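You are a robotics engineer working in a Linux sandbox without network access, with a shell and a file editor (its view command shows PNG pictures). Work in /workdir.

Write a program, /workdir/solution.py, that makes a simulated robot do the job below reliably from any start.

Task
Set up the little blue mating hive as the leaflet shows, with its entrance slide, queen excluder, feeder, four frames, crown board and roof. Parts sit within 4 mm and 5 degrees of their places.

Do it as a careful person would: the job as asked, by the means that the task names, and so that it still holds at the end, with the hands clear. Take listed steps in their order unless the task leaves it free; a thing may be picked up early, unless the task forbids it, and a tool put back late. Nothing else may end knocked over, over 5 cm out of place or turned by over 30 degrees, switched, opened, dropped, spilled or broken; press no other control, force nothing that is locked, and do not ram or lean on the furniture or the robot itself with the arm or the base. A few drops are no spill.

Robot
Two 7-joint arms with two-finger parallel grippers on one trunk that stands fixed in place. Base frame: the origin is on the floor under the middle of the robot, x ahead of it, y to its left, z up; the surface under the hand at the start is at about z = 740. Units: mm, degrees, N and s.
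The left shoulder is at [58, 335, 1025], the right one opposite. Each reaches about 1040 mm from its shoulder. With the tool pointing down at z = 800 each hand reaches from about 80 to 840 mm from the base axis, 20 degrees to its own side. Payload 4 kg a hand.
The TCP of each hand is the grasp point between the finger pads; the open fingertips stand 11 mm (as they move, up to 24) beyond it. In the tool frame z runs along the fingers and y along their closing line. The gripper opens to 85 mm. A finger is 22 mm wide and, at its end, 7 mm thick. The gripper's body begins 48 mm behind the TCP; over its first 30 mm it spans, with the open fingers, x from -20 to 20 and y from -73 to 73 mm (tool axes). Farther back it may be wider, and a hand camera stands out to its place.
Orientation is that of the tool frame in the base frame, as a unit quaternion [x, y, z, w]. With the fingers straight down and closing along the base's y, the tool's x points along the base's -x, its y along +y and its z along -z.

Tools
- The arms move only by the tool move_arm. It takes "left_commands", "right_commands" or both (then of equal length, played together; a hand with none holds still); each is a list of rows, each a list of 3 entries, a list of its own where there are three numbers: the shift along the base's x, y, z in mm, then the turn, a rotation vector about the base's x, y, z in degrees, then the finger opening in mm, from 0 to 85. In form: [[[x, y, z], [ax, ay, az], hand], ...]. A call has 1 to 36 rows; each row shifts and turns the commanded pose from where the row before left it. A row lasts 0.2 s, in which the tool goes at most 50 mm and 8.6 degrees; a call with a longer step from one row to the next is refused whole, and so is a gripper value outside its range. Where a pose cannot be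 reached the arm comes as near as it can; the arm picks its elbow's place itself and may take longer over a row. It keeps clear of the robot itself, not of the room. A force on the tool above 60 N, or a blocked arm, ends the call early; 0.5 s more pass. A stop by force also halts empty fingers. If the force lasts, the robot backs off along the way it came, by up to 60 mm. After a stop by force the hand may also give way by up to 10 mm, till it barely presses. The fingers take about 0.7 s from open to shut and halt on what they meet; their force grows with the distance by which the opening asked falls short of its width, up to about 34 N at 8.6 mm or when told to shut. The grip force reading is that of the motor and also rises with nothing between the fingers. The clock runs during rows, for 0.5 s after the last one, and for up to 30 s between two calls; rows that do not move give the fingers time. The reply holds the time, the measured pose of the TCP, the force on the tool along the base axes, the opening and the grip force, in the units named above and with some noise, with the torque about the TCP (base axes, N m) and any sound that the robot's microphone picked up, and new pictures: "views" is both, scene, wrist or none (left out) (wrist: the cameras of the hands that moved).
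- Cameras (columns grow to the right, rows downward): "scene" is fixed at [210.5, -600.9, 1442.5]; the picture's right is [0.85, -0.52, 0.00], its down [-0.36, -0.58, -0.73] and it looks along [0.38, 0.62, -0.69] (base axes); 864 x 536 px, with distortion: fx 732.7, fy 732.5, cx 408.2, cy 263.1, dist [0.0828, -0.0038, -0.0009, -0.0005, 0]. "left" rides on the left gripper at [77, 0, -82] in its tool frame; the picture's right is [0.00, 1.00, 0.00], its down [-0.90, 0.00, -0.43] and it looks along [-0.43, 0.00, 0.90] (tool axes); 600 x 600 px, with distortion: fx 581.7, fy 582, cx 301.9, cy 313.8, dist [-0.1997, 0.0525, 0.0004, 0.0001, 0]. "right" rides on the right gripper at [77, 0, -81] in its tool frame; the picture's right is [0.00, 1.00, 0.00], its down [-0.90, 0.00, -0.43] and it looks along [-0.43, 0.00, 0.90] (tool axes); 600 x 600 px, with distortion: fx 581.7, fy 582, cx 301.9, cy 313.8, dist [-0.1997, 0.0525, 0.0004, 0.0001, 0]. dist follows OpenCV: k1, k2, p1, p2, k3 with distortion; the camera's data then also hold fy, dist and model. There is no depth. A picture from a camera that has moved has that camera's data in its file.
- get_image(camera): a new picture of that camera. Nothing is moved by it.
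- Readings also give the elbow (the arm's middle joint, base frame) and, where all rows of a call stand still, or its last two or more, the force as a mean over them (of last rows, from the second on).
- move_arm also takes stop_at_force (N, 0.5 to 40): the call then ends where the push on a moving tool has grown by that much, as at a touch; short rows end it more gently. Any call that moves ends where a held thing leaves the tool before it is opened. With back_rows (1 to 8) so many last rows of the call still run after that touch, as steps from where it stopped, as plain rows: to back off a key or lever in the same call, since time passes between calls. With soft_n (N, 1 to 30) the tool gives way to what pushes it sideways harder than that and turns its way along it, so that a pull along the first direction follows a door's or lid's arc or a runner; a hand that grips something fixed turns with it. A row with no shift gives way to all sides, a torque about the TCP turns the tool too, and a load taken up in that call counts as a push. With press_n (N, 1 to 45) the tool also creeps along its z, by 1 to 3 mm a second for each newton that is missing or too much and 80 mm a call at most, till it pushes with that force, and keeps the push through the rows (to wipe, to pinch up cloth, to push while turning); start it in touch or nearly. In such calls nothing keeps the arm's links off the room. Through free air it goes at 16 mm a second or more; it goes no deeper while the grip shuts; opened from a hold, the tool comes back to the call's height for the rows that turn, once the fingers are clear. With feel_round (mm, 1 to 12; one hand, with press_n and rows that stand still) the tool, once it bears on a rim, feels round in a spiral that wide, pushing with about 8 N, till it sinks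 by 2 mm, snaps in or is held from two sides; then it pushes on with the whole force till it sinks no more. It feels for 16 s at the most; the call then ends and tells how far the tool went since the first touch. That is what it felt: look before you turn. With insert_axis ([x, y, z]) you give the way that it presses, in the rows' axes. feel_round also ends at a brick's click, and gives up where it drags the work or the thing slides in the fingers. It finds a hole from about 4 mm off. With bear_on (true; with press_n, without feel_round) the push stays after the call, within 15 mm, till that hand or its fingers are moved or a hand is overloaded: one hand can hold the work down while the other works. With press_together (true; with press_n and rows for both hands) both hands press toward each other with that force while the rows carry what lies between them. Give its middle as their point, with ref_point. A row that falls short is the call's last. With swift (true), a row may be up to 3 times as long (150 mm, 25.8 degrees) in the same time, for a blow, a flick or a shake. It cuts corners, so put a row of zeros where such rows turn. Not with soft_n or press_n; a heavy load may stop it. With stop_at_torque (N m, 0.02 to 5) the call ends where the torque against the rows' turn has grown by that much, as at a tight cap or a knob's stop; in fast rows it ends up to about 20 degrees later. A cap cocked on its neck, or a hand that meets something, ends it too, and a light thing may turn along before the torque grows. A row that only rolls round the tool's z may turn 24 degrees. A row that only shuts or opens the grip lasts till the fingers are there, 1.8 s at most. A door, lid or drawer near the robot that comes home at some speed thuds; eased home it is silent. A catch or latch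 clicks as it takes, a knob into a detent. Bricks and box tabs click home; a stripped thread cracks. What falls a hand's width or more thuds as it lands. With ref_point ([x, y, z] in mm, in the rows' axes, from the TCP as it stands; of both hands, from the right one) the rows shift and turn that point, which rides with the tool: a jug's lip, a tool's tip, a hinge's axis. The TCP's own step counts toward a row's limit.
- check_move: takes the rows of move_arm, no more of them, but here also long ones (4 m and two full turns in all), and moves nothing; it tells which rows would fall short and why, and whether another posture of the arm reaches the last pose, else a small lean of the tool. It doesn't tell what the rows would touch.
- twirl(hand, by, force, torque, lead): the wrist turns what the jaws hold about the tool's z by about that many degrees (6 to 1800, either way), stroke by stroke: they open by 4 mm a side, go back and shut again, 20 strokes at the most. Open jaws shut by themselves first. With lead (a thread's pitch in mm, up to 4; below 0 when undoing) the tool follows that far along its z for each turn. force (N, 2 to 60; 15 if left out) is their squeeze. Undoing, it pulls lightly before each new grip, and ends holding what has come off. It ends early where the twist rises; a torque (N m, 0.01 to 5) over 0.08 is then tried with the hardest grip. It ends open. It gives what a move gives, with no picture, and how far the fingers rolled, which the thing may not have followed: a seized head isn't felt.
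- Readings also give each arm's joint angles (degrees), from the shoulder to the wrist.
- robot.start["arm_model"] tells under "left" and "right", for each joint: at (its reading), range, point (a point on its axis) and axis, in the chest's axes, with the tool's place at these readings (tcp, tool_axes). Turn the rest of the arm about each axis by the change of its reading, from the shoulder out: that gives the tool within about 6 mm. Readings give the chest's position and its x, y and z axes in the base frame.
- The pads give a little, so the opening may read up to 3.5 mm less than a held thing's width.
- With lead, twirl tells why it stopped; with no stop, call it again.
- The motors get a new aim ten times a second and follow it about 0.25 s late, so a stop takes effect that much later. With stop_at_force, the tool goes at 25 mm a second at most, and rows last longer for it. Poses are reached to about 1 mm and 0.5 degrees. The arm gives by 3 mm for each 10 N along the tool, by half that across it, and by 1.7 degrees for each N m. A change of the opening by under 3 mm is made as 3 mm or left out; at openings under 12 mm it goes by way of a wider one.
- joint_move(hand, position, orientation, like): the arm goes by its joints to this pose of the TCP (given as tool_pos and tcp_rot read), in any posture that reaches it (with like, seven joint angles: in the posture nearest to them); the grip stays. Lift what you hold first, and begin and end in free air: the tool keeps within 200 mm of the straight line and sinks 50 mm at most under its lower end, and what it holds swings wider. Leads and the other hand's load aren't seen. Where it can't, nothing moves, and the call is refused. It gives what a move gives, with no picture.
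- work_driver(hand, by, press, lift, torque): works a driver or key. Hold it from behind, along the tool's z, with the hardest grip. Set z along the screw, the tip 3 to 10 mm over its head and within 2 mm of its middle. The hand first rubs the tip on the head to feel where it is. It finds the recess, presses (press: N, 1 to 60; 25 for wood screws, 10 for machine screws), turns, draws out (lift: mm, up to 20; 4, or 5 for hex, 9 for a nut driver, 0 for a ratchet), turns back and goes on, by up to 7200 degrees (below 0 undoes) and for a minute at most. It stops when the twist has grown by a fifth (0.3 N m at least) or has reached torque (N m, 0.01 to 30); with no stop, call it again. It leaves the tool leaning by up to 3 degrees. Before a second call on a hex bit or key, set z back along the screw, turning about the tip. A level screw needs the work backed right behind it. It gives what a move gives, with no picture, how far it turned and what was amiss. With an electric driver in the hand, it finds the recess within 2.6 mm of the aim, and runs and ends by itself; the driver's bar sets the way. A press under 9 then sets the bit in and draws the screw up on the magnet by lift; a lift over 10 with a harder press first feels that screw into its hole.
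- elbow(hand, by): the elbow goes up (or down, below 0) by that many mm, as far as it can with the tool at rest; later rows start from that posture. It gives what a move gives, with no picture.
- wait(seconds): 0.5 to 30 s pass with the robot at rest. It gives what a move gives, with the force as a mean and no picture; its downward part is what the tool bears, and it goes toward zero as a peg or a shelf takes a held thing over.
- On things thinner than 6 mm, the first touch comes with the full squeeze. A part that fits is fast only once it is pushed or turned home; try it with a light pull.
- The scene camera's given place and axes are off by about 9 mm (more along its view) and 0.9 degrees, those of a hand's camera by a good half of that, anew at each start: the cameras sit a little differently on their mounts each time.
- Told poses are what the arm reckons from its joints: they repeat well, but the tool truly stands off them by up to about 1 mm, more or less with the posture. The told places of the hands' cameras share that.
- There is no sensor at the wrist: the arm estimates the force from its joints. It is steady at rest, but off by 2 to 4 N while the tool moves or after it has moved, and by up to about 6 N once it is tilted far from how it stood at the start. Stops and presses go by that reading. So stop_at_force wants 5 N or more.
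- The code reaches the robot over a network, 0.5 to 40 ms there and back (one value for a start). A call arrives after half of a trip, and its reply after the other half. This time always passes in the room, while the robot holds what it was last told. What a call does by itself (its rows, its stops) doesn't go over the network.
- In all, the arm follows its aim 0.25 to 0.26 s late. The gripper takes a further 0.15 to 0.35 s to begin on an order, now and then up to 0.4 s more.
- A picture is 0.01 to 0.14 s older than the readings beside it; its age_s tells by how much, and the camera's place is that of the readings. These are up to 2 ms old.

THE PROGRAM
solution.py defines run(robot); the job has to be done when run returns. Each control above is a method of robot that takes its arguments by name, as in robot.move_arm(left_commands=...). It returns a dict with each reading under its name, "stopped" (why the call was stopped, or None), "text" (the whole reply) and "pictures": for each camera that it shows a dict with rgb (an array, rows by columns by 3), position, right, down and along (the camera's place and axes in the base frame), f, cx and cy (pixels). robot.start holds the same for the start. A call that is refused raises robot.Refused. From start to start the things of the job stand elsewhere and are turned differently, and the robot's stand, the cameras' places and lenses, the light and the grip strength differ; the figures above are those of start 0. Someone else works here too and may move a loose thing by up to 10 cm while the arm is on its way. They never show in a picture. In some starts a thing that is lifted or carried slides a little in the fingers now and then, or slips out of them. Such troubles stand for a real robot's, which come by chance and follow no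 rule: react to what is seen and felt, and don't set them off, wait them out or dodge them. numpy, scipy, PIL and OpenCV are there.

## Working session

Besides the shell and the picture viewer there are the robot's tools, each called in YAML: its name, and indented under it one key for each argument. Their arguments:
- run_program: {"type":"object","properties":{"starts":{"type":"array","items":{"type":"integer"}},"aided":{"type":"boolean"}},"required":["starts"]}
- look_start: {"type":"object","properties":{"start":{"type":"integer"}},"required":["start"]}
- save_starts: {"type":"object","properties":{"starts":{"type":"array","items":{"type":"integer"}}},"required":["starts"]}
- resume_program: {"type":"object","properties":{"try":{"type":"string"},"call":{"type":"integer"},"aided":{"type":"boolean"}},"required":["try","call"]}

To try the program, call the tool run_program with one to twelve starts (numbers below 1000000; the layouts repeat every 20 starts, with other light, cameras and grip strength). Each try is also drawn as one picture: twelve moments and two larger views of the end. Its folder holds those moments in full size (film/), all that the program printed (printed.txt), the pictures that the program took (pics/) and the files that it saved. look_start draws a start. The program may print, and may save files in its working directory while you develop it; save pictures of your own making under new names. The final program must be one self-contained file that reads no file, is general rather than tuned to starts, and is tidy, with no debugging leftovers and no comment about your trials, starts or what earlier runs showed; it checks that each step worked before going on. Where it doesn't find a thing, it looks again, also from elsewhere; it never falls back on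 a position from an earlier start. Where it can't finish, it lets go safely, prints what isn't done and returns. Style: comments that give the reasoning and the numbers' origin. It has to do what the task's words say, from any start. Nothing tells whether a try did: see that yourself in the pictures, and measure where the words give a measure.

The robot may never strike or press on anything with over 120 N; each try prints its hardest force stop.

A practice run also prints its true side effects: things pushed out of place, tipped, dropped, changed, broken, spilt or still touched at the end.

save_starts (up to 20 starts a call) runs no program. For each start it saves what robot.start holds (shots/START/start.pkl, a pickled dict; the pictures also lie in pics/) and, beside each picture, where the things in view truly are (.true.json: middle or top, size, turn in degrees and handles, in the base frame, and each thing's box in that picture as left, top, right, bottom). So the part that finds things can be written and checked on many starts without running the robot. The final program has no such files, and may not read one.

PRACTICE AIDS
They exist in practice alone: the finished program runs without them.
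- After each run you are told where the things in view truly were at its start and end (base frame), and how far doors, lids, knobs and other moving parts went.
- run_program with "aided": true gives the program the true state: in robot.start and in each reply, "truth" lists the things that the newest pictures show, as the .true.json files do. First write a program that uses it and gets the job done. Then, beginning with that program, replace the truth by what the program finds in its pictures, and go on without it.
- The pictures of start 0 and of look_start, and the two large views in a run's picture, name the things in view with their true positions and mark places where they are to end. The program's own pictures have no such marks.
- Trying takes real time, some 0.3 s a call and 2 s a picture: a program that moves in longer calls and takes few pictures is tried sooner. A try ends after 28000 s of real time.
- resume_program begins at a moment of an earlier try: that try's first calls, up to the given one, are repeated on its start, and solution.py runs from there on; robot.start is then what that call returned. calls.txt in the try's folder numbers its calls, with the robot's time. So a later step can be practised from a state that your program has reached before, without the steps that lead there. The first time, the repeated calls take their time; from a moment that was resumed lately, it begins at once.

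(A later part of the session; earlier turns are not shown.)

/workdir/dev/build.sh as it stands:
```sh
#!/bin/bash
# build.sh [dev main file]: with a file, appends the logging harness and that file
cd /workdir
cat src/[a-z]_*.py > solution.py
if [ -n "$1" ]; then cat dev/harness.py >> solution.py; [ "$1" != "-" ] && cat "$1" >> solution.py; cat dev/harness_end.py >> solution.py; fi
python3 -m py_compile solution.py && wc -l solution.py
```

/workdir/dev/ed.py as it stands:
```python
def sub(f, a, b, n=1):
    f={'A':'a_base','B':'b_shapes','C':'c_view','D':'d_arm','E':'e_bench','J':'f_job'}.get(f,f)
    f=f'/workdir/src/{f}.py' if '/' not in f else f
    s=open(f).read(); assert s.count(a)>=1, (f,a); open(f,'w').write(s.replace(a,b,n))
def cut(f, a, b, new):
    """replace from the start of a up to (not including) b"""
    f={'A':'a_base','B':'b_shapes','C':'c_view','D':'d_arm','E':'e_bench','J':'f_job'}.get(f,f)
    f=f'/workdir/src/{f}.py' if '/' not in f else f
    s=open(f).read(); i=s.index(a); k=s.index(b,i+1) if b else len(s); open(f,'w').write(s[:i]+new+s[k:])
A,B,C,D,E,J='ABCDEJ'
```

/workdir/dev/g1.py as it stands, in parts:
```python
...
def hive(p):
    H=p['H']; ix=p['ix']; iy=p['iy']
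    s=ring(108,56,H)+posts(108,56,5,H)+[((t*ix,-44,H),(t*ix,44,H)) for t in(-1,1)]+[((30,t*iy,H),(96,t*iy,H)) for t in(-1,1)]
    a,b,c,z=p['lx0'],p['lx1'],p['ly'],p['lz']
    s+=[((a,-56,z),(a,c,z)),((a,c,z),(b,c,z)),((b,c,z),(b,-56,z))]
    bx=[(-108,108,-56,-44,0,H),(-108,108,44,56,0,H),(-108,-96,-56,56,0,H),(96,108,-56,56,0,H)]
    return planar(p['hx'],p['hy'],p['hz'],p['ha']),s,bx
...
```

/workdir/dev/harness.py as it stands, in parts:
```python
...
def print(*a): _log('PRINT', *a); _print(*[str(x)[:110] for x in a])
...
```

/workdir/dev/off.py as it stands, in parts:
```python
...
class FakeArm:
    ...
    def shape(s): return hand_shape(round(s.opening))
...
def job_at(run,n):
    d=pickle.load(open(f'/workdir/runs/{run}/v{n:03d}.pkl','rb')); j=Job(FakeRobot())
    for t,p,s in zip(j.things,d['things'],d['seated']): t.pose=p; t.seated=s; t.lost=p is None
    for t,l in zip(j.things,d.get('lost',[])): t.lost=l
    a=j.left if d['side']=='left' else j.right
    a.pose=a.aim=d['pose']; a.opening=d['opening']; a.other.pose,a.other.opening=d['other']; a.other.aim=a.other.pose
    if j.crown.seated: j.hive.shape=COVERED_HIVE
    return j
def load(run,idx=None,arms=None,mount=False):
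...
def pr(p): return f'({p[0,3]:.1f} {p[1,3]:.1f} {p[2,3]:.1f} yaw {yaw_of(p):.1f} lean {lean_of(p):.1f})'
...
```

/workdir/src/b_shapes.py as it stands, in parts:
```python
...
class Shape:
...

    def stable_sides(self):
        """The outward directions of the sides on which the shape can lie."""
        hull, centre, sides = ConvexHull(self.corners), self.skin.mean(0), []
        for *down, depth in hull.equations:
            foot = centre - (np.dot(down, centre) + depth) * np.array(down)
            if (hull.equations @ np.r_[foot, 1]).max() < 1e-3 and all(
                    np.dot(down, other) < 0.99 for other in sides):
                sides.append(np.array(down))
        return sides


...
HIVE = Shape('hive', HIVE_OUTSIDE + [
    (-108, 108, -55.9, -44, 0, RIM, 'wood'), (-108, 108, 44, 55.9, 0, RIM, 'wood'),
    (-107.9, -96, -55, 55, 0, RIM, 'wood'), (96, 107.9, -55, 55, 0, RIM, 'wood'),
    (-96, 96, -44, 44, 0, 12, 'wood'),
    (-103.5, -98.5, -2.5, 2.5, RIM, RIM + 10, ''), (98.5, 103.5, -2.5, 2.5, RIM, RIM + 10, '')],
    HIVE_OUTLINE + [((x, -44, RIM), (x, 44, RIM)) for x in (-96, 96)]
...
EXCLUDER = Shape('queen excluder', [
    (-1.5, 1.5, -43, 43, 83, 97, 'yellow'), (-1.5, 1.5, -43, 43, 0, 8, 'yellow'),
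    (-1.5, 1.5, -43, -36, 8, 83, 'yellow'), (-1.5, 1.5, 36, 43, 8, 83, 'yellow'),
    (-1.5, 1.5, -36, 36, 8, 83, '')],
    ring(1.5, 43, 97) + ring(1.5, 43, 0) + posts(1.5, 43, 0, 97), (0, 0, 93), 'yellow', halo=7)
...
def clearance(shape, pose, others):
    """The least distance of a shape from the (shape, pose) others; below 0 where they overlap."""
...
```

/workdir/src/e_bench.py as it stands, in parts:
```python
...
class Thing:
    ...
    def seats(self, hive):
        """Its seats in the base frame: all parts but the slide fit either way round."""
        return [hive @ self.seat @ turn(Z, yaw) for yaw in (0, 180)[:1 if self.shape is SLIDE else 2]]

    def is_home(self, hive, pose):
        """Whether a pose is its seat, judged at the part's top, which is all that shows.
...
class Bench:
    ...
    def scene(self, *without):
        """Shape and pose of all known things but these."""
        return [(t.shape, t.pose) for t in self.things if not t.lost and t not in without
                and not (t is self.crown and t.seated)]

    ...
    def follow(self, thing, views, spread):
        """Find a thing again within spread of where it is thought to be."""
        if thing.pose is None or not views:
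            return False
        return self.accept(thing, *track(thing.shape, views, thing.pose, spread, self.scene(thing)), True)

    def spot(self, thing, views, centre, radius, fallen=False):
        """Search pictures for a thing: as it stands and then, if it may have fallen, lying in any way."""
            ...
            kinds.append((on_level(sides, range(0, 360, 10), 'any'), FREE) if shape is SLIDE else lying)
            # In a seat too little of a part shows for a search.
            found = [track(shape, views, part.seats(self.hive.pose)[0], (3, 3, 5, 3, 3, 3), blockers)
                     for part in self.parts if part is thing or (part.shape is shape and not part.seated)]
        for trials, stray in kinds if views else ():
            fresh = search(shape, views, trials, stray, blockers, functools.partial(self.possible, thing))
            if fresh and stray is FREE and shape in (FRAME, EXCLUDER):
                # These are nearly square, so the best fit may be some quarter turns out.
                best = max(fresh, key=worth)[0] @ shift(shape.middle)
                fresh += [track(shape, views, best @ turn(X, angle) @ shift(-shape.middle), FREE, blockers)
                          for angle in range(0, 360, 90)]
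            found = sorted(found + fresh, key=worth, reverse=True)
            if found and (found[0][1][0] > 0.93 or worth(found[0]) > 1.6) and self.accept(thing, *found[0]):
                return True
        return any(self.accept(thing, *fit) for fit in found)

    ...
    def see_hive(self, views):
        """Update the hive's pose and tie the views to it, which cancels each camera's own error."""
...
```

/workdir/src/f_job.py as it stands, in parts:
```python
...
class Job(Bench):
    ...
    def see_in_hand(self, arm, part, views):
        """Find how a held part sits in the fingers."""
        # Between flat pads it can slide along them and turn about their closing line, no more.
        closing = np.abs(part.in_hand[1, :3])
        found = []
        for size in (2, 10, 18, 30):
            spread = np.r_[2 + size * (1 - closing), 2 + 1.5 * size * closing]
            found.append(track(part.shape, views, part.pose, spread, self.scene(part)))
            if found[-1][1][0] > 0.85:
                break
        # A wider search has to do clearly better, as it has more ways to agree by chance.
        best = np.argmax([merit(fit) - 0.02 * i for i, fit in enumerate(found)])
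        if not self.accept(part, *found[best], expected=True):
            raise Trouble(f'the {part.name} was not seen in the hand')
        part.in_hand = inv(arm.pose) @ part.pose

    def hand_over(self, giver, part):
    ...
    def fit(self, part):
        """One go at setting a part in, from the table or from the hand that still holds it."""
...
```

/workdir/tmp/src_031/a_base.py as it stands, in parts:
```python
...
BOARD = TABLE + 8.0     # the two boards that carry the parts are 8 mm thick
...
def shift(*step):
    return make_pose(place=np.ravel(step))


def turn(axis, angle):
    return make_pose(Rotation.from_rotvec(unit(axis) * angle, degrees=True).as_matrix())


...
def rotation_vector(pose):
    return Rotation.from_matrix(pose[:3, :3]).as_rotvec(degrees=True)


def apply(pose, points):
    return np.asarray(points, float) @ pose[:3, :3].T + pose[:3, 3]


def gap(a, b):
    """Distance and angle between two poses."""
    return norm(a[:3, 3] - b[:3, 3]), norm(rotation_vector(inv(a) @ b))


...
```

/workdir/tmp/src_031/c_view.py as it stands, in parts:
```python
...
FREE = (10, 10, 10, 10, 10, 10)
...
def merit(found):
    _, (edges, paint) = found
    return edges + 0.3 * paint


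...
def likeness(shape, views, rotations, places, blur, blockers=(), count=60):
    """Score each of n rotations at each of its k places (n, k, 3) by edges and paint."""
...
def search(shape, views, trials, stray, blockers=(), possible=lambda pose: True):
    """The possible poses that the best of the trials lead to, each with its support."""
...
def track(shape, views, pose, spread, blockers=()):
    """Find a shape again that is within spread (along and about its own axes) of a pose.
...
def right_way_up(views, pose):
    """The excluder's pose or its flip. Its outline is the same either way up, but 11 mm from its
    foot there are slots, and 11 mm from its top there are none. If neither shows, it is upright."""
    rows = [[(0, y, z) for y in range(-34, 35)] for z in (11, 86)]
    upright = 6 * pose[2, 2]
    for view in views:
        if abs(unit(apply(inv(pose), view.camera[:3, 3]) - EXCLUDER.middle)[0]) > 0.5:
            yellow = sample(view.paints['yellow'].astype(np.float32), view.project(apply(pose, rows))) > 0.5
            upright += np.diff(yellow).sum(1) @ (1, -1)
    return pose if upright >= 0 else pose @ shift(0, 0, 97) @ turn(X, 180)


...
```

```bash
cd /workdir/dev; cp -r ../src ../tmp/src_034; grep -n "excluder" ../runs/034_start108/log.txt | cut -c1-175 | sed -n 2,70p
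```

```text
39:[114 248s] choose_grip queen excluder right grip[15] w3 at [ 0.   0.  90.6] z[0.0, 0.0, -1.0] lean 2 0.2cpu
40:[116 255s]     OK  queen excluder (636.2 -301.3 748.5 y-95.1 l2.0) 0.94/0.88 moved [0.  0.6 0. ] [-0.  -0.1 -0.4] v29 last_look
41:[124 263s] shut_on queen excluder opening 3.2 F[-0.6 -2.3  0.8] 0.0cpu
43:[131 280s]     OK  queen excluder (576.7 29.4 860.8 y-89.6 l0.2) 0.93/0.74 moved [ 0.5 -0.7 -3.5] [ 0.1 -0.2  0.1] v31 inhand
45:[139 288s] PRINT Trying again: the queen excluder has slipped out
46:[140 290s] find queen excluder
47:[147 305s]     no  queen excluder (575.2 30.8 798.8 y-90.2 l6.5) 0.57/0.39 moved [-1.4 -3.1 -3.2] [-6.2  0.  -0.1] v34 find
48:[147 305s]     OK  queen excluder (537.2 31.5 804.8 y89.7 l89.8) 0.94/0.65 moved [ -2.  -41.    2.7] [  -0.9 -126.5 -127.5] v34 find
49:[153 350s]     OK  queen excluder (538.6 29.9 805.1 y89.8 l89.7) 0.93/0.64 moved [-1.6  0.2  1.4] [-0.1  0.  -1.7] v37 confirm
50:[153 350s] check_seat queen excluder SEATED=False [(array([ 0.4, 40.1, 53.1]), array([89.7,  0.6, -0.7]))] 37.1cpu
52:[153 350s] choose_grip queen excluder left grip[226] w3 at [ 0.  48.6 48.5] z[0.0, -1.0, 0.0] lean 1 2.0cpu
53:[155 360s]     OK  queen excluder (537.2 29.3 805.2 y89.6 l89.0) 0.93/0.96 moved [-0.5  0.2 -1.4] [-0.7 -0.1 -0.5] v38 last_look
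54:[163 368s] shut_on queen excluder opening 2.9 F[0.6 1.2 3.5] 0.0cpu
56:[168 382s]     OK  queen excluder (501.0 -196.2 788.4 y48.4 l43.9) 0.91/0.83 moved [ -1.7  -7.2 -10.1] [-1.   1.   0.2] v40 inhand
57:[176 392s] shut_on queen excluder opening 3.2 F[ 0.7  0.9 -0.2] 0.0cpu
58:[176 392s] let_go queen excluder over seat 36.4 F [ 0.1 -1.5  0.1]
60:[186 414s]     OK  queen excluder (572.5 29.7 868.7 y90.5 l0.9) 0.85/0.52 moved [-0.3  5.7  4.7] [ 0.5 -0.5  0.8] v42 inhand
62:[189 422s]     OK  queen excluder (579.1 27.5 863.0 y89.5 l0.7) 0.80/0.63 moved [-1.  -0.6 -1.3] [-0.6  0.6 -0.1] v44 inhand
64:[192 434s] PRINT The queen excluder stopped 99 mm short; lining it up again.
66:[197 436s]     OK  queen excluder (578.8 28.4 864.0 y89.8 l0.7) 0.78/0.66 moved [ 0.  -0.4 -0.4] [-0.5 -0.   0.4] v46 inhand
68:[205 452s] PRINT The queen excluder stopped 100 mm short; lining it up again.
70:[210 455s]     OK  queen excluder (576.6 33.1 868.8 y87.7 l2.8) 0.79/0.65 moved [3.9 1.9 4.6] [ 1.8 -1.7 -1.7] v48 inhand
72:[215 466s]     OK  queen excluder (579.4 28.4 862.6 y89.5 l1.0) 0.77/0.78 moved [-0.4 -0.9 -1.1] [-1.   0.4 -0. ] v50 inhand
74:[223 482s] PRINT The queen excluder stopped 102 mm short; lining it up again.
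76:[228 484s]     OK  queen excluder (580.1 25.9 861.7 y90.7 l1.4) 0.82/0.71 moved [-2.9 -1.4 -2.4] [-0.8  1.2  1.3] v52 inhand
78:[234 498s] PRINT The queen excluder stopped 100 mm short; lining it up again.
79:[235 499s] PRINT Trying again: the queen excluder would not go in
81:[240 501s]     OK  queen excluder (579.6 28.5 864.4 y90.0 l0.3) 0.79/0.66 moved [-0.6 -0.1 -0.8] [0.  0.1 0.4] v54 inhand
83:[248 516s] PRINT The queen excluder stopped 99 mm short; lining it up again.
85:[253 519s]     OK  queen excluder (579.0 29.8 865.7 y88.9 l0.1) 0.75/0.73 moved [ 0.6 -0.3  0.8] [-0.2 -0.1 -0.6] v56 inhand
87:[261 535s] PRINT The queen excluder stopped 101 mm short; lining it up again.
89:[266 538s]     OK  queen excluder (578.8 28.2 864.2 y89.5 l0.5) 0.76/0.68 moved [0.3 0.4 0.1] [-0.3  0.2 -0.3] v58 inhand
91:[273 552s] PRINT The queen excluder stopped 101 mm short; lining it up again.
93:[278 555s]     OK  queen excluder (578.2 28.8 853.0 y89.8 l0.8) 0.79/0.82 moved [ -0.1   0.5 -11.7] [ 1.1 -0.1  0. ] v60 inhand
95:[283 566s]     OK  queen excluder (579.1 27.8 874.9 y91.0 l1.6) 0.84/0.68 moved [-0.  -0.7 11.6] [-1.8 -0.5  1.3] v62 inhand
97:[288 575s]     OK  queen excluder (579.0 28.4 863.1 y88.7 l0.7) 0.80/0.80 moved [-0.4 -0.2 -0.6] [ 0.7  0.4 -1. ] v64 inhand
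99:[296 590s] PRINT The queen excluder stopped 100 mm short; lining it up again.
100:[297 591s] PRINT Trying again: the queen excluder would not go in
104:[305 612s] find queen excluder
105:[311 626s]     no  queen excluder (557.9 -298.2 817.6 y85.2 l12.4) 0.38/0.26 moved [13.6 17.2  7.1] [10.  -2.8 -4.6] v70 find
106:[311 626s]     OK  queen excluder (534.8 -383.0 745.7 y80.7 l85.7) 0.98/0.99 moved [-70.7  37.8 -66. ] [-28.2  82.5  21. ] v70 find
107:[317 671s]     OK  queen excluder (535.0 -383.1 744.7 y82.7 l85.6) 0.93/1.00 moved [ 1.  -0.1 -0.3] [ 0.1 -0.1  0.2] v73 confirm
108:[317 671s] check_seat queen excluder SEATED=False [] 33.9cpu
110:[317 671s] choose_grip queen excluder right grip[748] w86 at [-12.2   0.   48. ] z[1.0, 0.0, 0.0] lean 6 1.8cpu
111:[320 676s]     OK  queen excluder (483.8 -300.1 751.6 y86.8 l94.8) 0.94/0.98 moved [ 0.6  0.3 -0.8] [ 0.   0.4 -0.2] v74 last_look
112:[333 701s] shut_on queen excluder opening 86.1 F[ 0.7 -0.5  0. ] 0.0cpu
115:[340 717s]     OK  queen excluder (574.6 -343.1 864.6 y86.0 l63.7) 0.90/0.92 moved [-3.7  0.4  1.1] [ 0.4  0.3 -0.5] v76 inhand
116:[348 726s] shut_on queen excluder opening 2.9 F[1.  1.8 0.8] 0.0cpu
117:[348 726s] let_go queen excluder over seat 112.6 F [ 0.1 -1.1  0.2]
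124:[360 753s]     OK  queen excluder (577.9 28.1 854.6 y90.0 l0.3) 0.96/0.96 moved [-0.   1.9 -9.4] [-0.1 -0.1  0.1] v78 inhand
126:[365 757s]     OK  queen excluder (578.3 29.1 863.5 y90.0 l0.3) 0.95/0.96 moved [ 0.4 -0.3 -0.1] [ 0.1  0.  -0.1] v80 inhand
127:[374 770s] let_go queen excluder over seat -0.0 F [0.1 1.5 8.4]
129:[379 773s]     OK  queen excluder (576.7 30.9 752.6 y89.9 l1.5) 0.96/0.88 moved [2.2 1.4 0.7] [-0.  -1.9 -0. ] v82 check_seat
130:[379 773s] check_seat queen excluder SEATED=True [(array([2.1, 0.8, 0.6]), array([ 0.1, -1.5,  0.1]))] 0.1cpu
```

```bash
cd /workdir/runs; for s in 103 106 109; do grep -B6 -A6 "mm short" 034_start$s/log.txt | grep -v see_hive | sed 's/the force on the tool.*as far along as//' | cut -c1-170; echo; done
```

```text
[185 335s] check_seat feeder SEATED=True [(array([ 0.5,  0.7, -0.3]), array([ 0.7, -0.6, -0.4]))] 1.7cpu
[185 335s] choose_grip frame right grip[15] w16 at [  0.    0.  100.8] z[0.0, 0.0, -1.0] lean 0 0.2cpu
[187 342s]     OK  frame (560.6 -168.8 747.3 y-94.3 l0.3) 0.91/0.97 moved [-0.3 -1.3 -0. ] [ 0.  -0.  -0.2] v39 last_look
[195 349s] shut_on frame opening 16.1 F[0.4 0.5 0.4] 0.0cpu
[202 366s]     OK  frame (532.5 88.9 867.0 y-89.2 l1.0) 0.94/0.95 moved [0.9 0.6 0.1] [ 0.1 -0.6  0.4] v41 inhand
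[208 375s] PRINT The frame stopped 4 mm short; lining it up again.
[213 380s]     OK  frame (530.7 90.3 864.7 y-90.8 l0.3) 0.95/0.95 moved [ 0.5  0.1 -0.6] [ 0.1 -0.1 -0.1] v43 inhand
[227 397s] STOP right stopped in row 4 (right hand):  t [-0.3  0.   1.8] ['press_frame', 'feel_to', '_move']
[231 400s]     OK  frame (531.2 94.6 762.7 y-90.1 l1.0) 0.92/0.84 moved [-2.8 -0.   1.7] [-0.   1.   0.2] v45 check_seat
[231 400s] check_seat frame SEATED=True [(array([-2.3,  0. ,  1.7]), array([-0. ,  1. ,  0.1]))] 0.1cpu

[179 346s] check_seat feeder SEATED=True [(array([-0.2,  0.1,  0.3]), array([ 0.4,  0.2, -0.4]))] 1.7cpu
[179 346s] choose_grip frame right grip[15] w16 at [  0.    0.  100.8] z[0.0, 0.0, -1.0] lean 0 0.1cpu
[181 352s]     OK  frame (561.2 -211.4 747.6 y-90.0 l0.2) 0.91/0.97 moved [ 0.9  1.7 -0.1] [ 0.  -0.1 -0.1] v39 last_look
[189 361s] shut_on frame opening 16.0 F[-1.6 -0.2 -0.2] 0.0cpu
[196 380s]     OK  frame (535.6 59.5 865.9 y-91.7 l0.7) 0.95/0.95 moved [-0.1 -0.8  0. ] [ 0.3  0.3 -0.9] v41 inhand
[205 391s] PRINT The frame stopped 4 mm short; lining it up again.
[210 395s]     OK  frame (535.1 59.6 866.0 y-90.8 l0.2) 0.94/0.94 moved [-0.  -0.1  0.1] [-0.  -0.1 -0.1] v43 inhand
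[218 409s] STOP right stopped in row 4 (right hand):  t [-0.7  0.1  2. ] ['press_frame', 'feel_to', '_move']
[222 411s]     OK  frame (535.5 61.5 761.8 y-90.6 l1.3) 0.95/0.91 moved [-2.3  0.1  0.8] [0.  1.3 0.1] v45 check_seat
[222 411s] check_seat frame SEATED=True [(array([-1.3, -0. ,  0.8]), array([0. , 1.3, 0.2]))] 0.1cpu

[245 450s] check_seat frame SEATED=True [(array([1.5, 1. , 0.7]), array([ 0.2, -0.4,  0.3]))] 0.1cpu
[245 450s] choose_grip frame right grip[15] w16 at [  0.    0.  100.8] z[0.0, 0.0, -1.0] lean 0 0.1cpu
[247 454s]     OK  frame (611.4 -314.9 747.2 y-88.8 l0.1) 0.92/0.97 moved [ 0.1 -0.2 -0. ] [ 0. -0. -0.] v51 last_look
[255 461s] shut_on frame opening 16.0 F[-0.9  1.4  1.8] 0.0cpu
[261 470s]     OK  frame (587.2 -3.1 865.7 y-90.3 l0.4) 0.94/0.98 moved [ 1.  -0.5 -0.8] [-0.3 -0.5  0.1] v53 inhand
[270 481s] PRINT The frame stopped 3 mm short; lining it up again.
[275 486s]     OK  frame (588.0 -2.8 867.0 y-90.5 l0.3) 0.94/0.88 moved [-0.3  1.   0.7] [ 0.3  0.2 -0.2] v55 inhand
[289 503s] STOP right stopped in row 4 (right hand):  t [-0.4 -0.7  0.4] ['press_frame', 'feel_to', '_move']
[293 505s]     OK  frame (586.0 -0.0 762.0 y-90.0 l1.4) 0.95/0.86 moved [-2.5 -1.2  1. ] [0.1 1.4 0.3] v57 check_seat
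[293 505s] check_seat frame SEATED=True [(array([-2.4, -1.1,  1. ]), array([0.1, 1.4, 0.3]))] 0.1cpu
```

```bash
cd /workdir/dev; cat off.py; cat sh.py; python3 sh.py 034_start108 32 33 34
```

```text
"""offline helpers: load logged views"""
import pickle, glob, json, time, sys, os
import numpy as np, cv2
_src=''.join(open(f).read() for f in sorted(glob.glob('/workdir/src/[a-z]_*.py')))
exec(compile(_src,'solution_src','exec'),globals())
np.set_printoptions(precision=1, suppress=True, linewidth=200)
class FakeArm:
    def __init__(s,side): s.side=side; s.mount_error=np.eye(4); s.whites=[]; s.pose=np.eye(4); s.opening=85; s.other=s
    @property
    def shape(s): return hand_shape(round(s.opening))
class FakeRobot:
    def __init__(s,n=0): s.start=pickle.load(open(f'/workdir/shots/{n}/start.pkl','rb'))
def job_at(run,n):
    d=pickle.load(open(f'/workdir/runs/{run}/v{n:03d}.pkl','rb')); j=Job(FakeRobot())
    for t,p,s in zip(j.things,d['things'],d['seated']): t.pose=p; t.seated=s; t.lost=p is None
    for t,l in zip(j.things,d.get('lost',[])): t.lost=l
    a=j.left if d['side']=='left' else j.right
    a.pose=a.aim=d['pose']; a.opening=d['opening']; a.other.pose,a.other.opening=d['other']; a.other.aim=a.other.pose
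    if j.crown.seated: j.hive.shape=COVERED_HIVE
    return j
def load(run,idx=None,arms=None,mount=False):
    arms=arms or {'left':FakeArm('left'),'right':FakeArm('right')}
    fs=sorted(glob.glob(f'/workdir/runs/{run}/v[0-9]*.pkl')); out=[]
    for i,f in enumerate(fs):
        if idx is not None and i not in idx: out.append(None); continue
        d=pickle.load(open(f,'rb')); a=arms[d['side']]; a.pose=d['pose']; a.opening=d['opening']
        a.other=FakeArm('x'); a.other.pose,a.other.opening=d.get('other',(np.eye(4),85))
        if mount: a.mount_error=d['mount']; a.whites=list(d['whites'])[:-1]
        p=dict(d['pic']); p['rgb']=cv2.imdecode(p['rgb'],1)
        v=View(p,a); v.raw=p['rgb']; v.where=d['where']; v.things=d.get('things'); v.number=i; out.append(v)
    return out,arms
def truth(s):
    T={}
    for f in sorted(glob.glob(f'/workdir/shots/{s%20}/pics/*.true.json')):
        for t in json.load(open(f))['things']:
            T.setdefault(t['name'],[])
            if all(np.linalg.norm(np.subtract(t['centre'],o['centre']))>3 for o in T[t['name']]): T[t['name']].append(t)
    return T
def draw(v,things,k=1,col=(255,0,255)):
    im=cv2.resize(v.raw[...,::-1],None,fx=k,fy=k,interpolation=cv2.INTER_CUBIC).copy()
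    for shape,pose in things:
        P=np.vstack([shape.edge_points+d*shape.edge_ways for d in (-1,0,1)])
        ok=~hidden(apply(inv(pose),v.camera[:3,3]),P,shape.boxes)
        for u in (v.project(apply(pose,P[ok]))+0.5)*k-0.5:
            if 0<=u[0]<im.shape[1]-1 and 0<=u[1]<im.shape[0]-1: im[int(u[1]+.5),int(u[0]+.5)]=col
    return im
def sheet(name,ims,cols,sc=1):
    ims=[cv2.resize(i,None,fx=sc,fy=sc,interpolation=cv2.INTER_AREA) if sc!=1 else i for i in ims]
    while len(ims)%cols: ims.append(ims[0]*0)
    cv2.imwrite(f'/workdir/tmp/{name}.png',np.vstack([np.hstack(ims[i:i+cols]) for i in range(0,len(ims),cols)]))
def pr(p): return f'({p[0,3]:.1f} {p[1,3]:.1f} {p[2,3]:.1f} yaw {yaw_of(p):.1f} lean {lean_of(p):.1f})'
def paint_image(v):
    im=np.zeros(v.raw.shape,np.uint8)
    for n,c in dict(grey=(90,90,90),red=(0,0,255),wood=(40,110,190),yellow=(0,255,255),green=(0,200,0),blue=(255,80,0)).items(): im[v.paints[n]]=c
    return im
def job_truth(s):
    T=truth(s); j=Job(FakeRobot(s%20))
    def P(t,mid): return shift(t['centre'])@turn(Z,t['yaw'])@turn(X,t['tilt'])@shift(-np.array(mid))
    def F(t,z): return flat(*t['centre'][:2],z,t['yaw'])
    g=lambda n:T[n][0] if n in T else None
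    j.hive.pose=F(g('mating hive'),740)@shift(0,11,0)
    j.fittings_board.pose=F(g('mating hive fittings board'),740)
    pb=g('mating hive parts board'); j.parts_board.pose=F(pb,740) if pb else j.fittings_board.pose@shift(-600,0,0)
    for t,r in zip([*j.frames,j.excluder],RACKS): t.pose=j.fittings_board.pose@r
    j.feeder.pose=F(g('fondant feeder'),748)
    if g('crown board'): j.crown.pose=F(g('crown board'),748)
    if g('hive roof'): j.roof.pose=F(g('hive roof'),748)
    j.slide.pose=P(g('entrance slide'),(0,-9.75,35))
    for t in j.things: t.lost=False
    if s in (2,7,17):
        fs=sorted(glob.glob(f'/workdir/runs/009_start{s}/v[0-9]*.pkl'))
        j.slide.pose=pickle.load(open('/workdir/tmp/slides.pkl','rb'))[s]
    return j
"""sh.py run n n n ... : show views with the believed things (from the next view's record)"""
from off import *
run=sys.argv[1]; ns=[int(a) for a in sys.argv[2:]]
vs,_=load(run,idx=ns,mount=True); ims=[]
for n in ns:
    v=vs[n]; d=pickle.load(open(f'/workdir/runs/{run}/v{n:03d}.pkl','rb')); v.arm=FakeArm('x'); v.arm.mount_error=d['mount']
    j=job_at(run,n); im=draw(v,[(t.shape,t.pose) for t in j.things if t.pose is not None and 'board' not in t.name[-6:] or t is j.crown and t.pose is not None])
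    cv2.putText(im,f'{n} {d["side"]} {d["where"][-2]}',(5,20),0,0.6,(0,0,255),2); ims.append(im)
sheet('a',ims,min(3,len(ims)))
```

View /workdir/tmp/a.png

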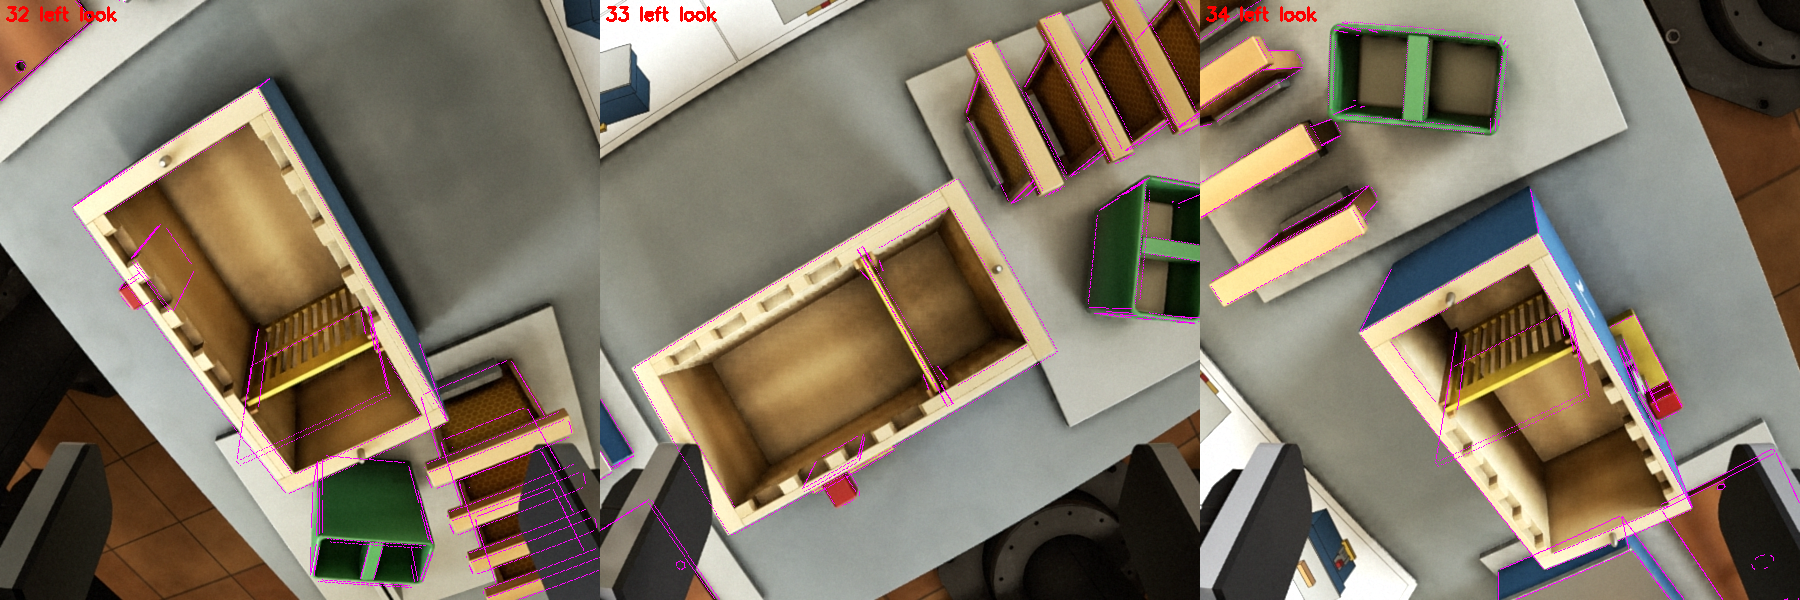

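```bash
cd /workdir/dev; cat > t80.py <<'EOF'
from off import *
run='034_start108'; ns=[32,33,34]
vs,_=load(run,idx=ns,mount=True); views=[vs[n] for n in ns]
j=job_at(run,34); t=j.excluder; t.lost=True
acc=j.accept
def a(thing,pose,shares,*k):
    r=acc(thing,pose,shares,*k); print('accept',r,pr(pose),shares, clearance(thing.shape,pose,[(HIVE,j.hive.pose)])); return r
j.accept=a
bl=j.scene(t)
def worth(fit):
    rotation, place = fit[0][None, :3, :3], fit[0][None, None, :3, 3]
    return merit(fit) + likeness(t.shape, views, rotation, place, 3, bl)[0, 0] / 2
f=track(t.shape, views, t.seats(j.hive.pose)[0], (3, 3, 5, 3, 3, 3), bl)
print('seat',pr(f[0]),f[1],worth(f),clearance(t.shape,f[0],[(HIVE,j.hive.pose)]))
c=np.r_[apply(t.pose,t.shape.middle)[:2],BOARD+30]
print(j.spot(t,views,c,200,True), pr(t.pose), worth((t.pose,(t.edges,.65))))
EOF
python3 t80.py
```

```text
seat (580.0 31.4 753.0 yaw -90.2 lean 0.2) (np.float64(0.8888888888888888), np.float64(0.6065573770491803)) 1.2775035086876707 -0.2894032393498378
accept True (537.2 31.5 804.8 yaw 89.7 lean 89.8) (np.float64(0.9427609427609428), np.float64(0.6541353383458647)) -4.6915913845884205
True (537.2 31.5 804.8 yaw 89.7 lean 89.8) 1.335293766111637
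```

```bash
cd /workdir/dev; PYTHONPATH=. python3 - <<'EOF'
from ed import *
sub(E,"""            rotation, place = fit[0][None, :3, :3], fit[0][None, None, :3, 3]
            return merit(fit) + likeness(shape, views, rotation, place, 3, blockers)[0, 0] / 2
""","""            shown = likeness(shape, views, fit[0][None, :3, :3], fit[0][None, None, :3, 3], 3, blockers)[0, 0]
            # A quarter turn out, an excluder in its groove would reach 4.5 mm into the walls.
            walled = shape is EXCLUDER and clearance(shape, fit[0], [(HIVE, self.hive.pose)]) < -3
            return merit(fit) + shown / 2 - 0.3 * walled
""")
sub(E,"""                best = max(fresh, key=worth)[0] @ shift(shape.middle)
                fresh += [track(shape, views, best @ turn(X, angle) @ shift(-shape.middle), FREE, blockers)
                          for angle in range(0, 360, 90)]
""","""                best = max(fresh, key=worth)[0]
                fresh += [track(shape, views, shape.rolled(best, angle), FREE, blockers) for angle in range(0, 360, 90)]
""")
sub(B,'''    def stable_sides(self):''','''    def rolled(self, pose, angle):
        """The pose turned about the shape's middle, in the plane of a frame or of the excluder."""
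        return pose @ shift(self.middle) @ turn(X, angle) @ shift(-self.middle)

    def stable_sides(self):''')
sub(C,"else pose @ shift(0, 0, 97) @ turn(X, 180)","else EXCLUDER.rolled(pose, 180)")
sub(J,"""            if found[-1][1][0] > 0.85:
                break
""","""            if found[-1][1][0] > 0.85:
                break
        if part is self.excluder and found[-1][1][0] < 0.87:
            # Being nearly square, it may have been picked up a quarter turn out.
            pose, shares = track(EXCLUDER, views, EXCLUDER.rolled(part.pose, 90), spread + 5, self.scene(part))
            if shares[0] > max(0.88, *(edges + 0.07 for _, (edges, _) in found)):
                found = [(right_way_up(views, pose), shares)]
""")
EOF
python3 t80.py; cat > t81.py <<'EOF'
"""replay every in-hand look at the excluder: does the quarter-turn check fire?"""
from off import *
import re
for run in sys.argv[1:]:
  for d in sorted(glob.glob(f'/workdir/runs/{run}*')):
    r=os.path.basename(d)
    for l in open(d+'/log.txt'):
        m=re.search(r'queen excluder .* (\d\.\d\d)/.* v(\d+) inhand',l)
        if m and (float(m[1])<0.88 or r=='034_start108'):
            n=int(m[2]); vs,_=load(r,idx=[n-1,n],mount=True); views=[vs[n-1],vs[n]]
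            j=job_at(r,n); p=j.excluder
            arm=min(j.arms,key=lambda a:norm(a.pose[:3,3]-apply(p.pose,p.shape.middle))+(a.opening>10 and a.opening<85.6)*100)
            p.in_hand=inv(arm.pose)@p.pose; before=p.pose
            if 'measure' in views[0].where: j.see_hive(views)
            try: j.see_in_hand(arm,p,views); print(r,n,m[1],round(p.edges,2),np.round(gap(before,p.pose),1),rotation_vector(inv(before)@p.pose))
            except Trouble as e: print(r,n,m[1],e)
EOF
timeout 550 python3 t81.py 034 033 031 032
```

```text
seat (580.0 31.4 753.0 yaw -90.2 lean 0.2) (np.float64(0.8888888888888888), np.float64(0.6065573770491803)) 1.2775035086876707 -0.2894032393498378
accept True (579.6 30.5 848.3 yaw 89.4 lean 179.5) (np.float64(0.9557522123893806), np.float64(0.5879120879120879)) -1.078234233993129
True (579.6 30.5 848.3 yaw 89.4 lean 179.5) 1.3340889365647277
034_start108 31 0.93 0.93 [3.6 0.2] [ 0.1 -0.2  0.1]
034_start108 40 0.91 0.91 [12.6  1.4] [-1.   1.   0.2]
034_start108 42 0.85 0.95 [66.4 89.7] [-89.7   0.2   0. ]
034_start108 44 0.80 0.95 [67.5 90.3] [-90.3   1.   -0. ]
034_start108 46 0.78 0.95 [67.9 89.9] [-89.9   0.4  -0.5]
034_start108 48 0.79 0.95 [68.2 89.4] [-89.4   0.7  -0.6]
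034_start108 50 0.77 0.94 [67.1 91.2] [-91.2   1.    1.8]
034_start108 52 0.82 0.96 [67.3 90.4] [-90.4   0.5   1.9]
034_start108 54 0.79 0.95 [67.7 89.7] [-89.7   0.6  -0.3]
034_start108 56 0.75 0.95 [68.2 89.7] [-89.7   0.7  -0.7]
034_start108 58 0.76 0.96 [67.4 89.7] [-89.7   0.4  -0.2]
034_start108 60 0.79 0.95 [67.6 89.5] [-89.5   0.1  -0.1]
034_start108 62 0.84 0.95 [76.  90.6] [-90.6   0.2  -0.2]
034_start108 64 0.80 0.95 [67.5 88.9] [-88.9   1.3  -0.6]
034_start108 76 0.90 0.9 [3.9 0.7] [ 0.4  0.3 -0.5]
034_start108 78 0.96 0.96 [9.5 0.2] [-0.1 -0.1  0.1]
034_start108 80 0.95 0.95 [0.5 0.1] [ 0.1  0.  -0.1]
```

```bash
cd /workdir/dev; cat >> t80.py <<'EOF'
ns=[35,36,37]; vs,_=load(run,idx=ns,mount=True); views=[vs[n] for n in ns]
print(j.follow(t,views,(5,5,5,4,4,4))); t.pose=right_way_up(views,t.pose); print(pr(t.pose), t.is_home(j.hive.pose,t.pose))
EOF
python3 t80.py | tail -3; cd ../runs; grep -n "^20[3-9] \|^21[0-9] " 034_start103/moves.txt | cut -c1-260 | sed 's/J\[[^]]*\]//' | head; grep -n "^19[7-9] \|^20[0-6] " 034_start106/moves.txt | cut -c1-260 | sed 's/J\[[^]]*\]//' | head;  grep -n "^26[2-9] \|^27[0-1] " 034_start109/moves.txt | cut -c1-260 | sed 's/J\[[^]]*\]//' | head
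```

```text
accept True (579.9 30.4 848.4 yaw 89.8 lean 179.7) (np.float64(0.9571984435797666), np.float64(0.5783783783783784)) -0.761328855278748
True
(580.2 30.7 751.4 yaw 89.8 lean 0.3) True
266:203 t366.7 right [530.5  92.1 966.4]  dJ2 F[ 1.   1.1 -0.2] open 16.1 jaw 0 ['line_up', 'settle', '_move']  
267:204 t367.5 right [531.   91.7 967.2]  dJ1 F[ 0.8  1.2 -0.3] open 16.1 jaw 0 ['line_up', 'settle', '_move']  
268:205 t368.2 right [531.   91.7 966.3]  dJ1 F[ 0.9  0.8 -0.6] open 16.1 jaw 0 ['line_up', 'settle', '_move']  
269:206 t369.3 right [530.9  91.9 963.1]  dJ1 F[0.2 1.4 0.8] open 16.1 jaw 0 ['set_in', 'feel_to', '_move']  
271:207 t373.6 right [530.9  91.8 886.2]  dJ1 F[0.  0.2 0.2] open 16.1 jaw 0 ['set_in', 'feel_to', '_move']  
273:208 t375.1 right [531.6  92.  873.1]  dJ2 F[-1.5  0.4  5.5] open 16.1 jaw 0 ['set_in', 'feel_to', '_move']  
275:209 t378.1 right [531.4  91.4 964. ]  dJ1 F[-0.8  1.2 -0.7] open 16.1 jaw 0 ['fit', 'set_in', '_move']  
277:210 t379.0 right [530.9  92.3 975.2]  dJ2 F[0.4 1.3 0.7] open 16.1 jaw 0 ['go', 'travel', '_move']  
279:211 t379.8 right [530.6  90.9 965.9]  dJ2 F[0.1 0.8 0.4] open 16.1 jaw 0 ['go', 'travel', '_move']  
281:214 t380.8 right [531.7  92.7 968. ]  dJ1 F[0.8 0.8 0.6] open 16.1 jaw 0 ['line_up', 'settle', '_move']  
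245:197 t380.5 right [537.4  58.9 966.9]  dJ20 F[-0.9  0.8 -1.6] open 16.0 jaw 0 ['line_up', 'settle', '_move']  
247:198 t381.2 right [537.3  59.9 966.5]  dJ20 F[-1.7 -1.1 -0.9] open 16.0 jaw 0 ['line_up', 'settle', '_move']  
248:199 t382.0 right [536.2  60.1 966.6]  dJ20 F[-1.4 -0.7 -2.4] open 16.0 jaw 0 ['line_up', 'settle', '_move']  
250:200 t382.7 right [537.3  58.8 966.4]  dJ20 F[-1.   0.2 -1.6] open 16.0 jaw 0 ['set_in', 'settle', '_move']  
252:201 t383.4 right [536.1  60.5 966.7]  dJ20 F[-0.8  0.2 -2.3] open 16.0 jaw 0 ['set_in', 'settle', '_move']  
254:202 t384.1 right [537.5  59.  967.2]  dJ20 F[-1.3 -0.4 -1.3] open 16.0 jaw 0 ['set_in', 'settle', '_move']  
256:203 t384.9 right [537.6  59.  962.7]  dJ20 F[-1.5  1.4 -1.2] open 16.0 jaw 0 ['set_in', 'feel_to', '_move']  
257:204 t389.3 right [536.6  59.5 886.5]  dJ20 F[-1.   1.6 -0.2] open 16.0 jaw 0 ['set_in', 'feel_to', '_move']  
259:205 t390.8 right [538.1  59.4 873. ]  dJ20 F[-1.3 -0.3  3.7] open 16.0 jaw 0 ['set_in', 'feel_to', '_move']  
261:206 t393.7 right [537.   59.4 964.4]  dJ20 F[-0.8  1.2 -3.6] open 16.0 jaw 0 ['fit', 'set_in', '_move']  
330:262 t470.9 right [587.   -2.9 967.1]  dJ14 F[-1.   1.4 -1.3] open 16.0 jaw 0 ['line_up', 'settle', '_move']  
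332:263 t471.6 right [587.9  -1.9 967.3]  dJ14 F[-1.6  0.5 -1.5] open 16.0 jaw 0 ['line_up', 'settle', '_move']  
334:264 t472.4 right [586.9  -2.7 968.2]  dJ14 F[ 0.2  0.5 -3.2] open 16.0 jaw 0 ['line_up', 'settle', '_move']  
336:265 t473.1 right [587.   -2.4 966.9]  dJ14 F[-0.7  0.9 -1.4] open 16.0 jaw 0 ['set_in', 'settle', '_move']  
338:266 t473.8 right [587.2  -2.3 968.1]  dJ14 F[-1.6  1.7 -2.9] open 16.0 jaw 0 ['set_in', 'settle', '_move']  
339:267 t474.5 right [587.   -2.3 968. ]  dJ14 F[-1.2  0.6 -2. ] open 16.0 jaw 0 ['set_in', 'settle', '_move']  
340:268 t475.2 right [587.2  -2.3 963. ]  dJ14 F[-0.9  1.6 -1.5] open 16.0 jaw 0 ['set_in', 'feel_to', '_move']  
342:269 t479.6 right [586.7  -2.1 886.9]  dJ13 F[ 0.   1.  -1.5] open 16.0 jaw 0 ['set_in', 'feel_to', '_move']  
344:270 t481.1 right [588.   -2.3 872.5]  dJ13 F[-1.9 -0.3  2.3] open 16.0 jaw 0 ['set_in', 'feel_to', '_move']  
346:271 t484.0 right [586.3  -2.9 965.3]  dJ13 F[-1.6  0.4 -2.6] open 16.0 jaw 0 ['fit', 'set_in', '_move']  
```

```bash
cd /workdir; awk 'length>120 {print FILENAME": "FNR": "length}' src/*.py; dev/build.sh -
```

```text
2193 solution.py
```

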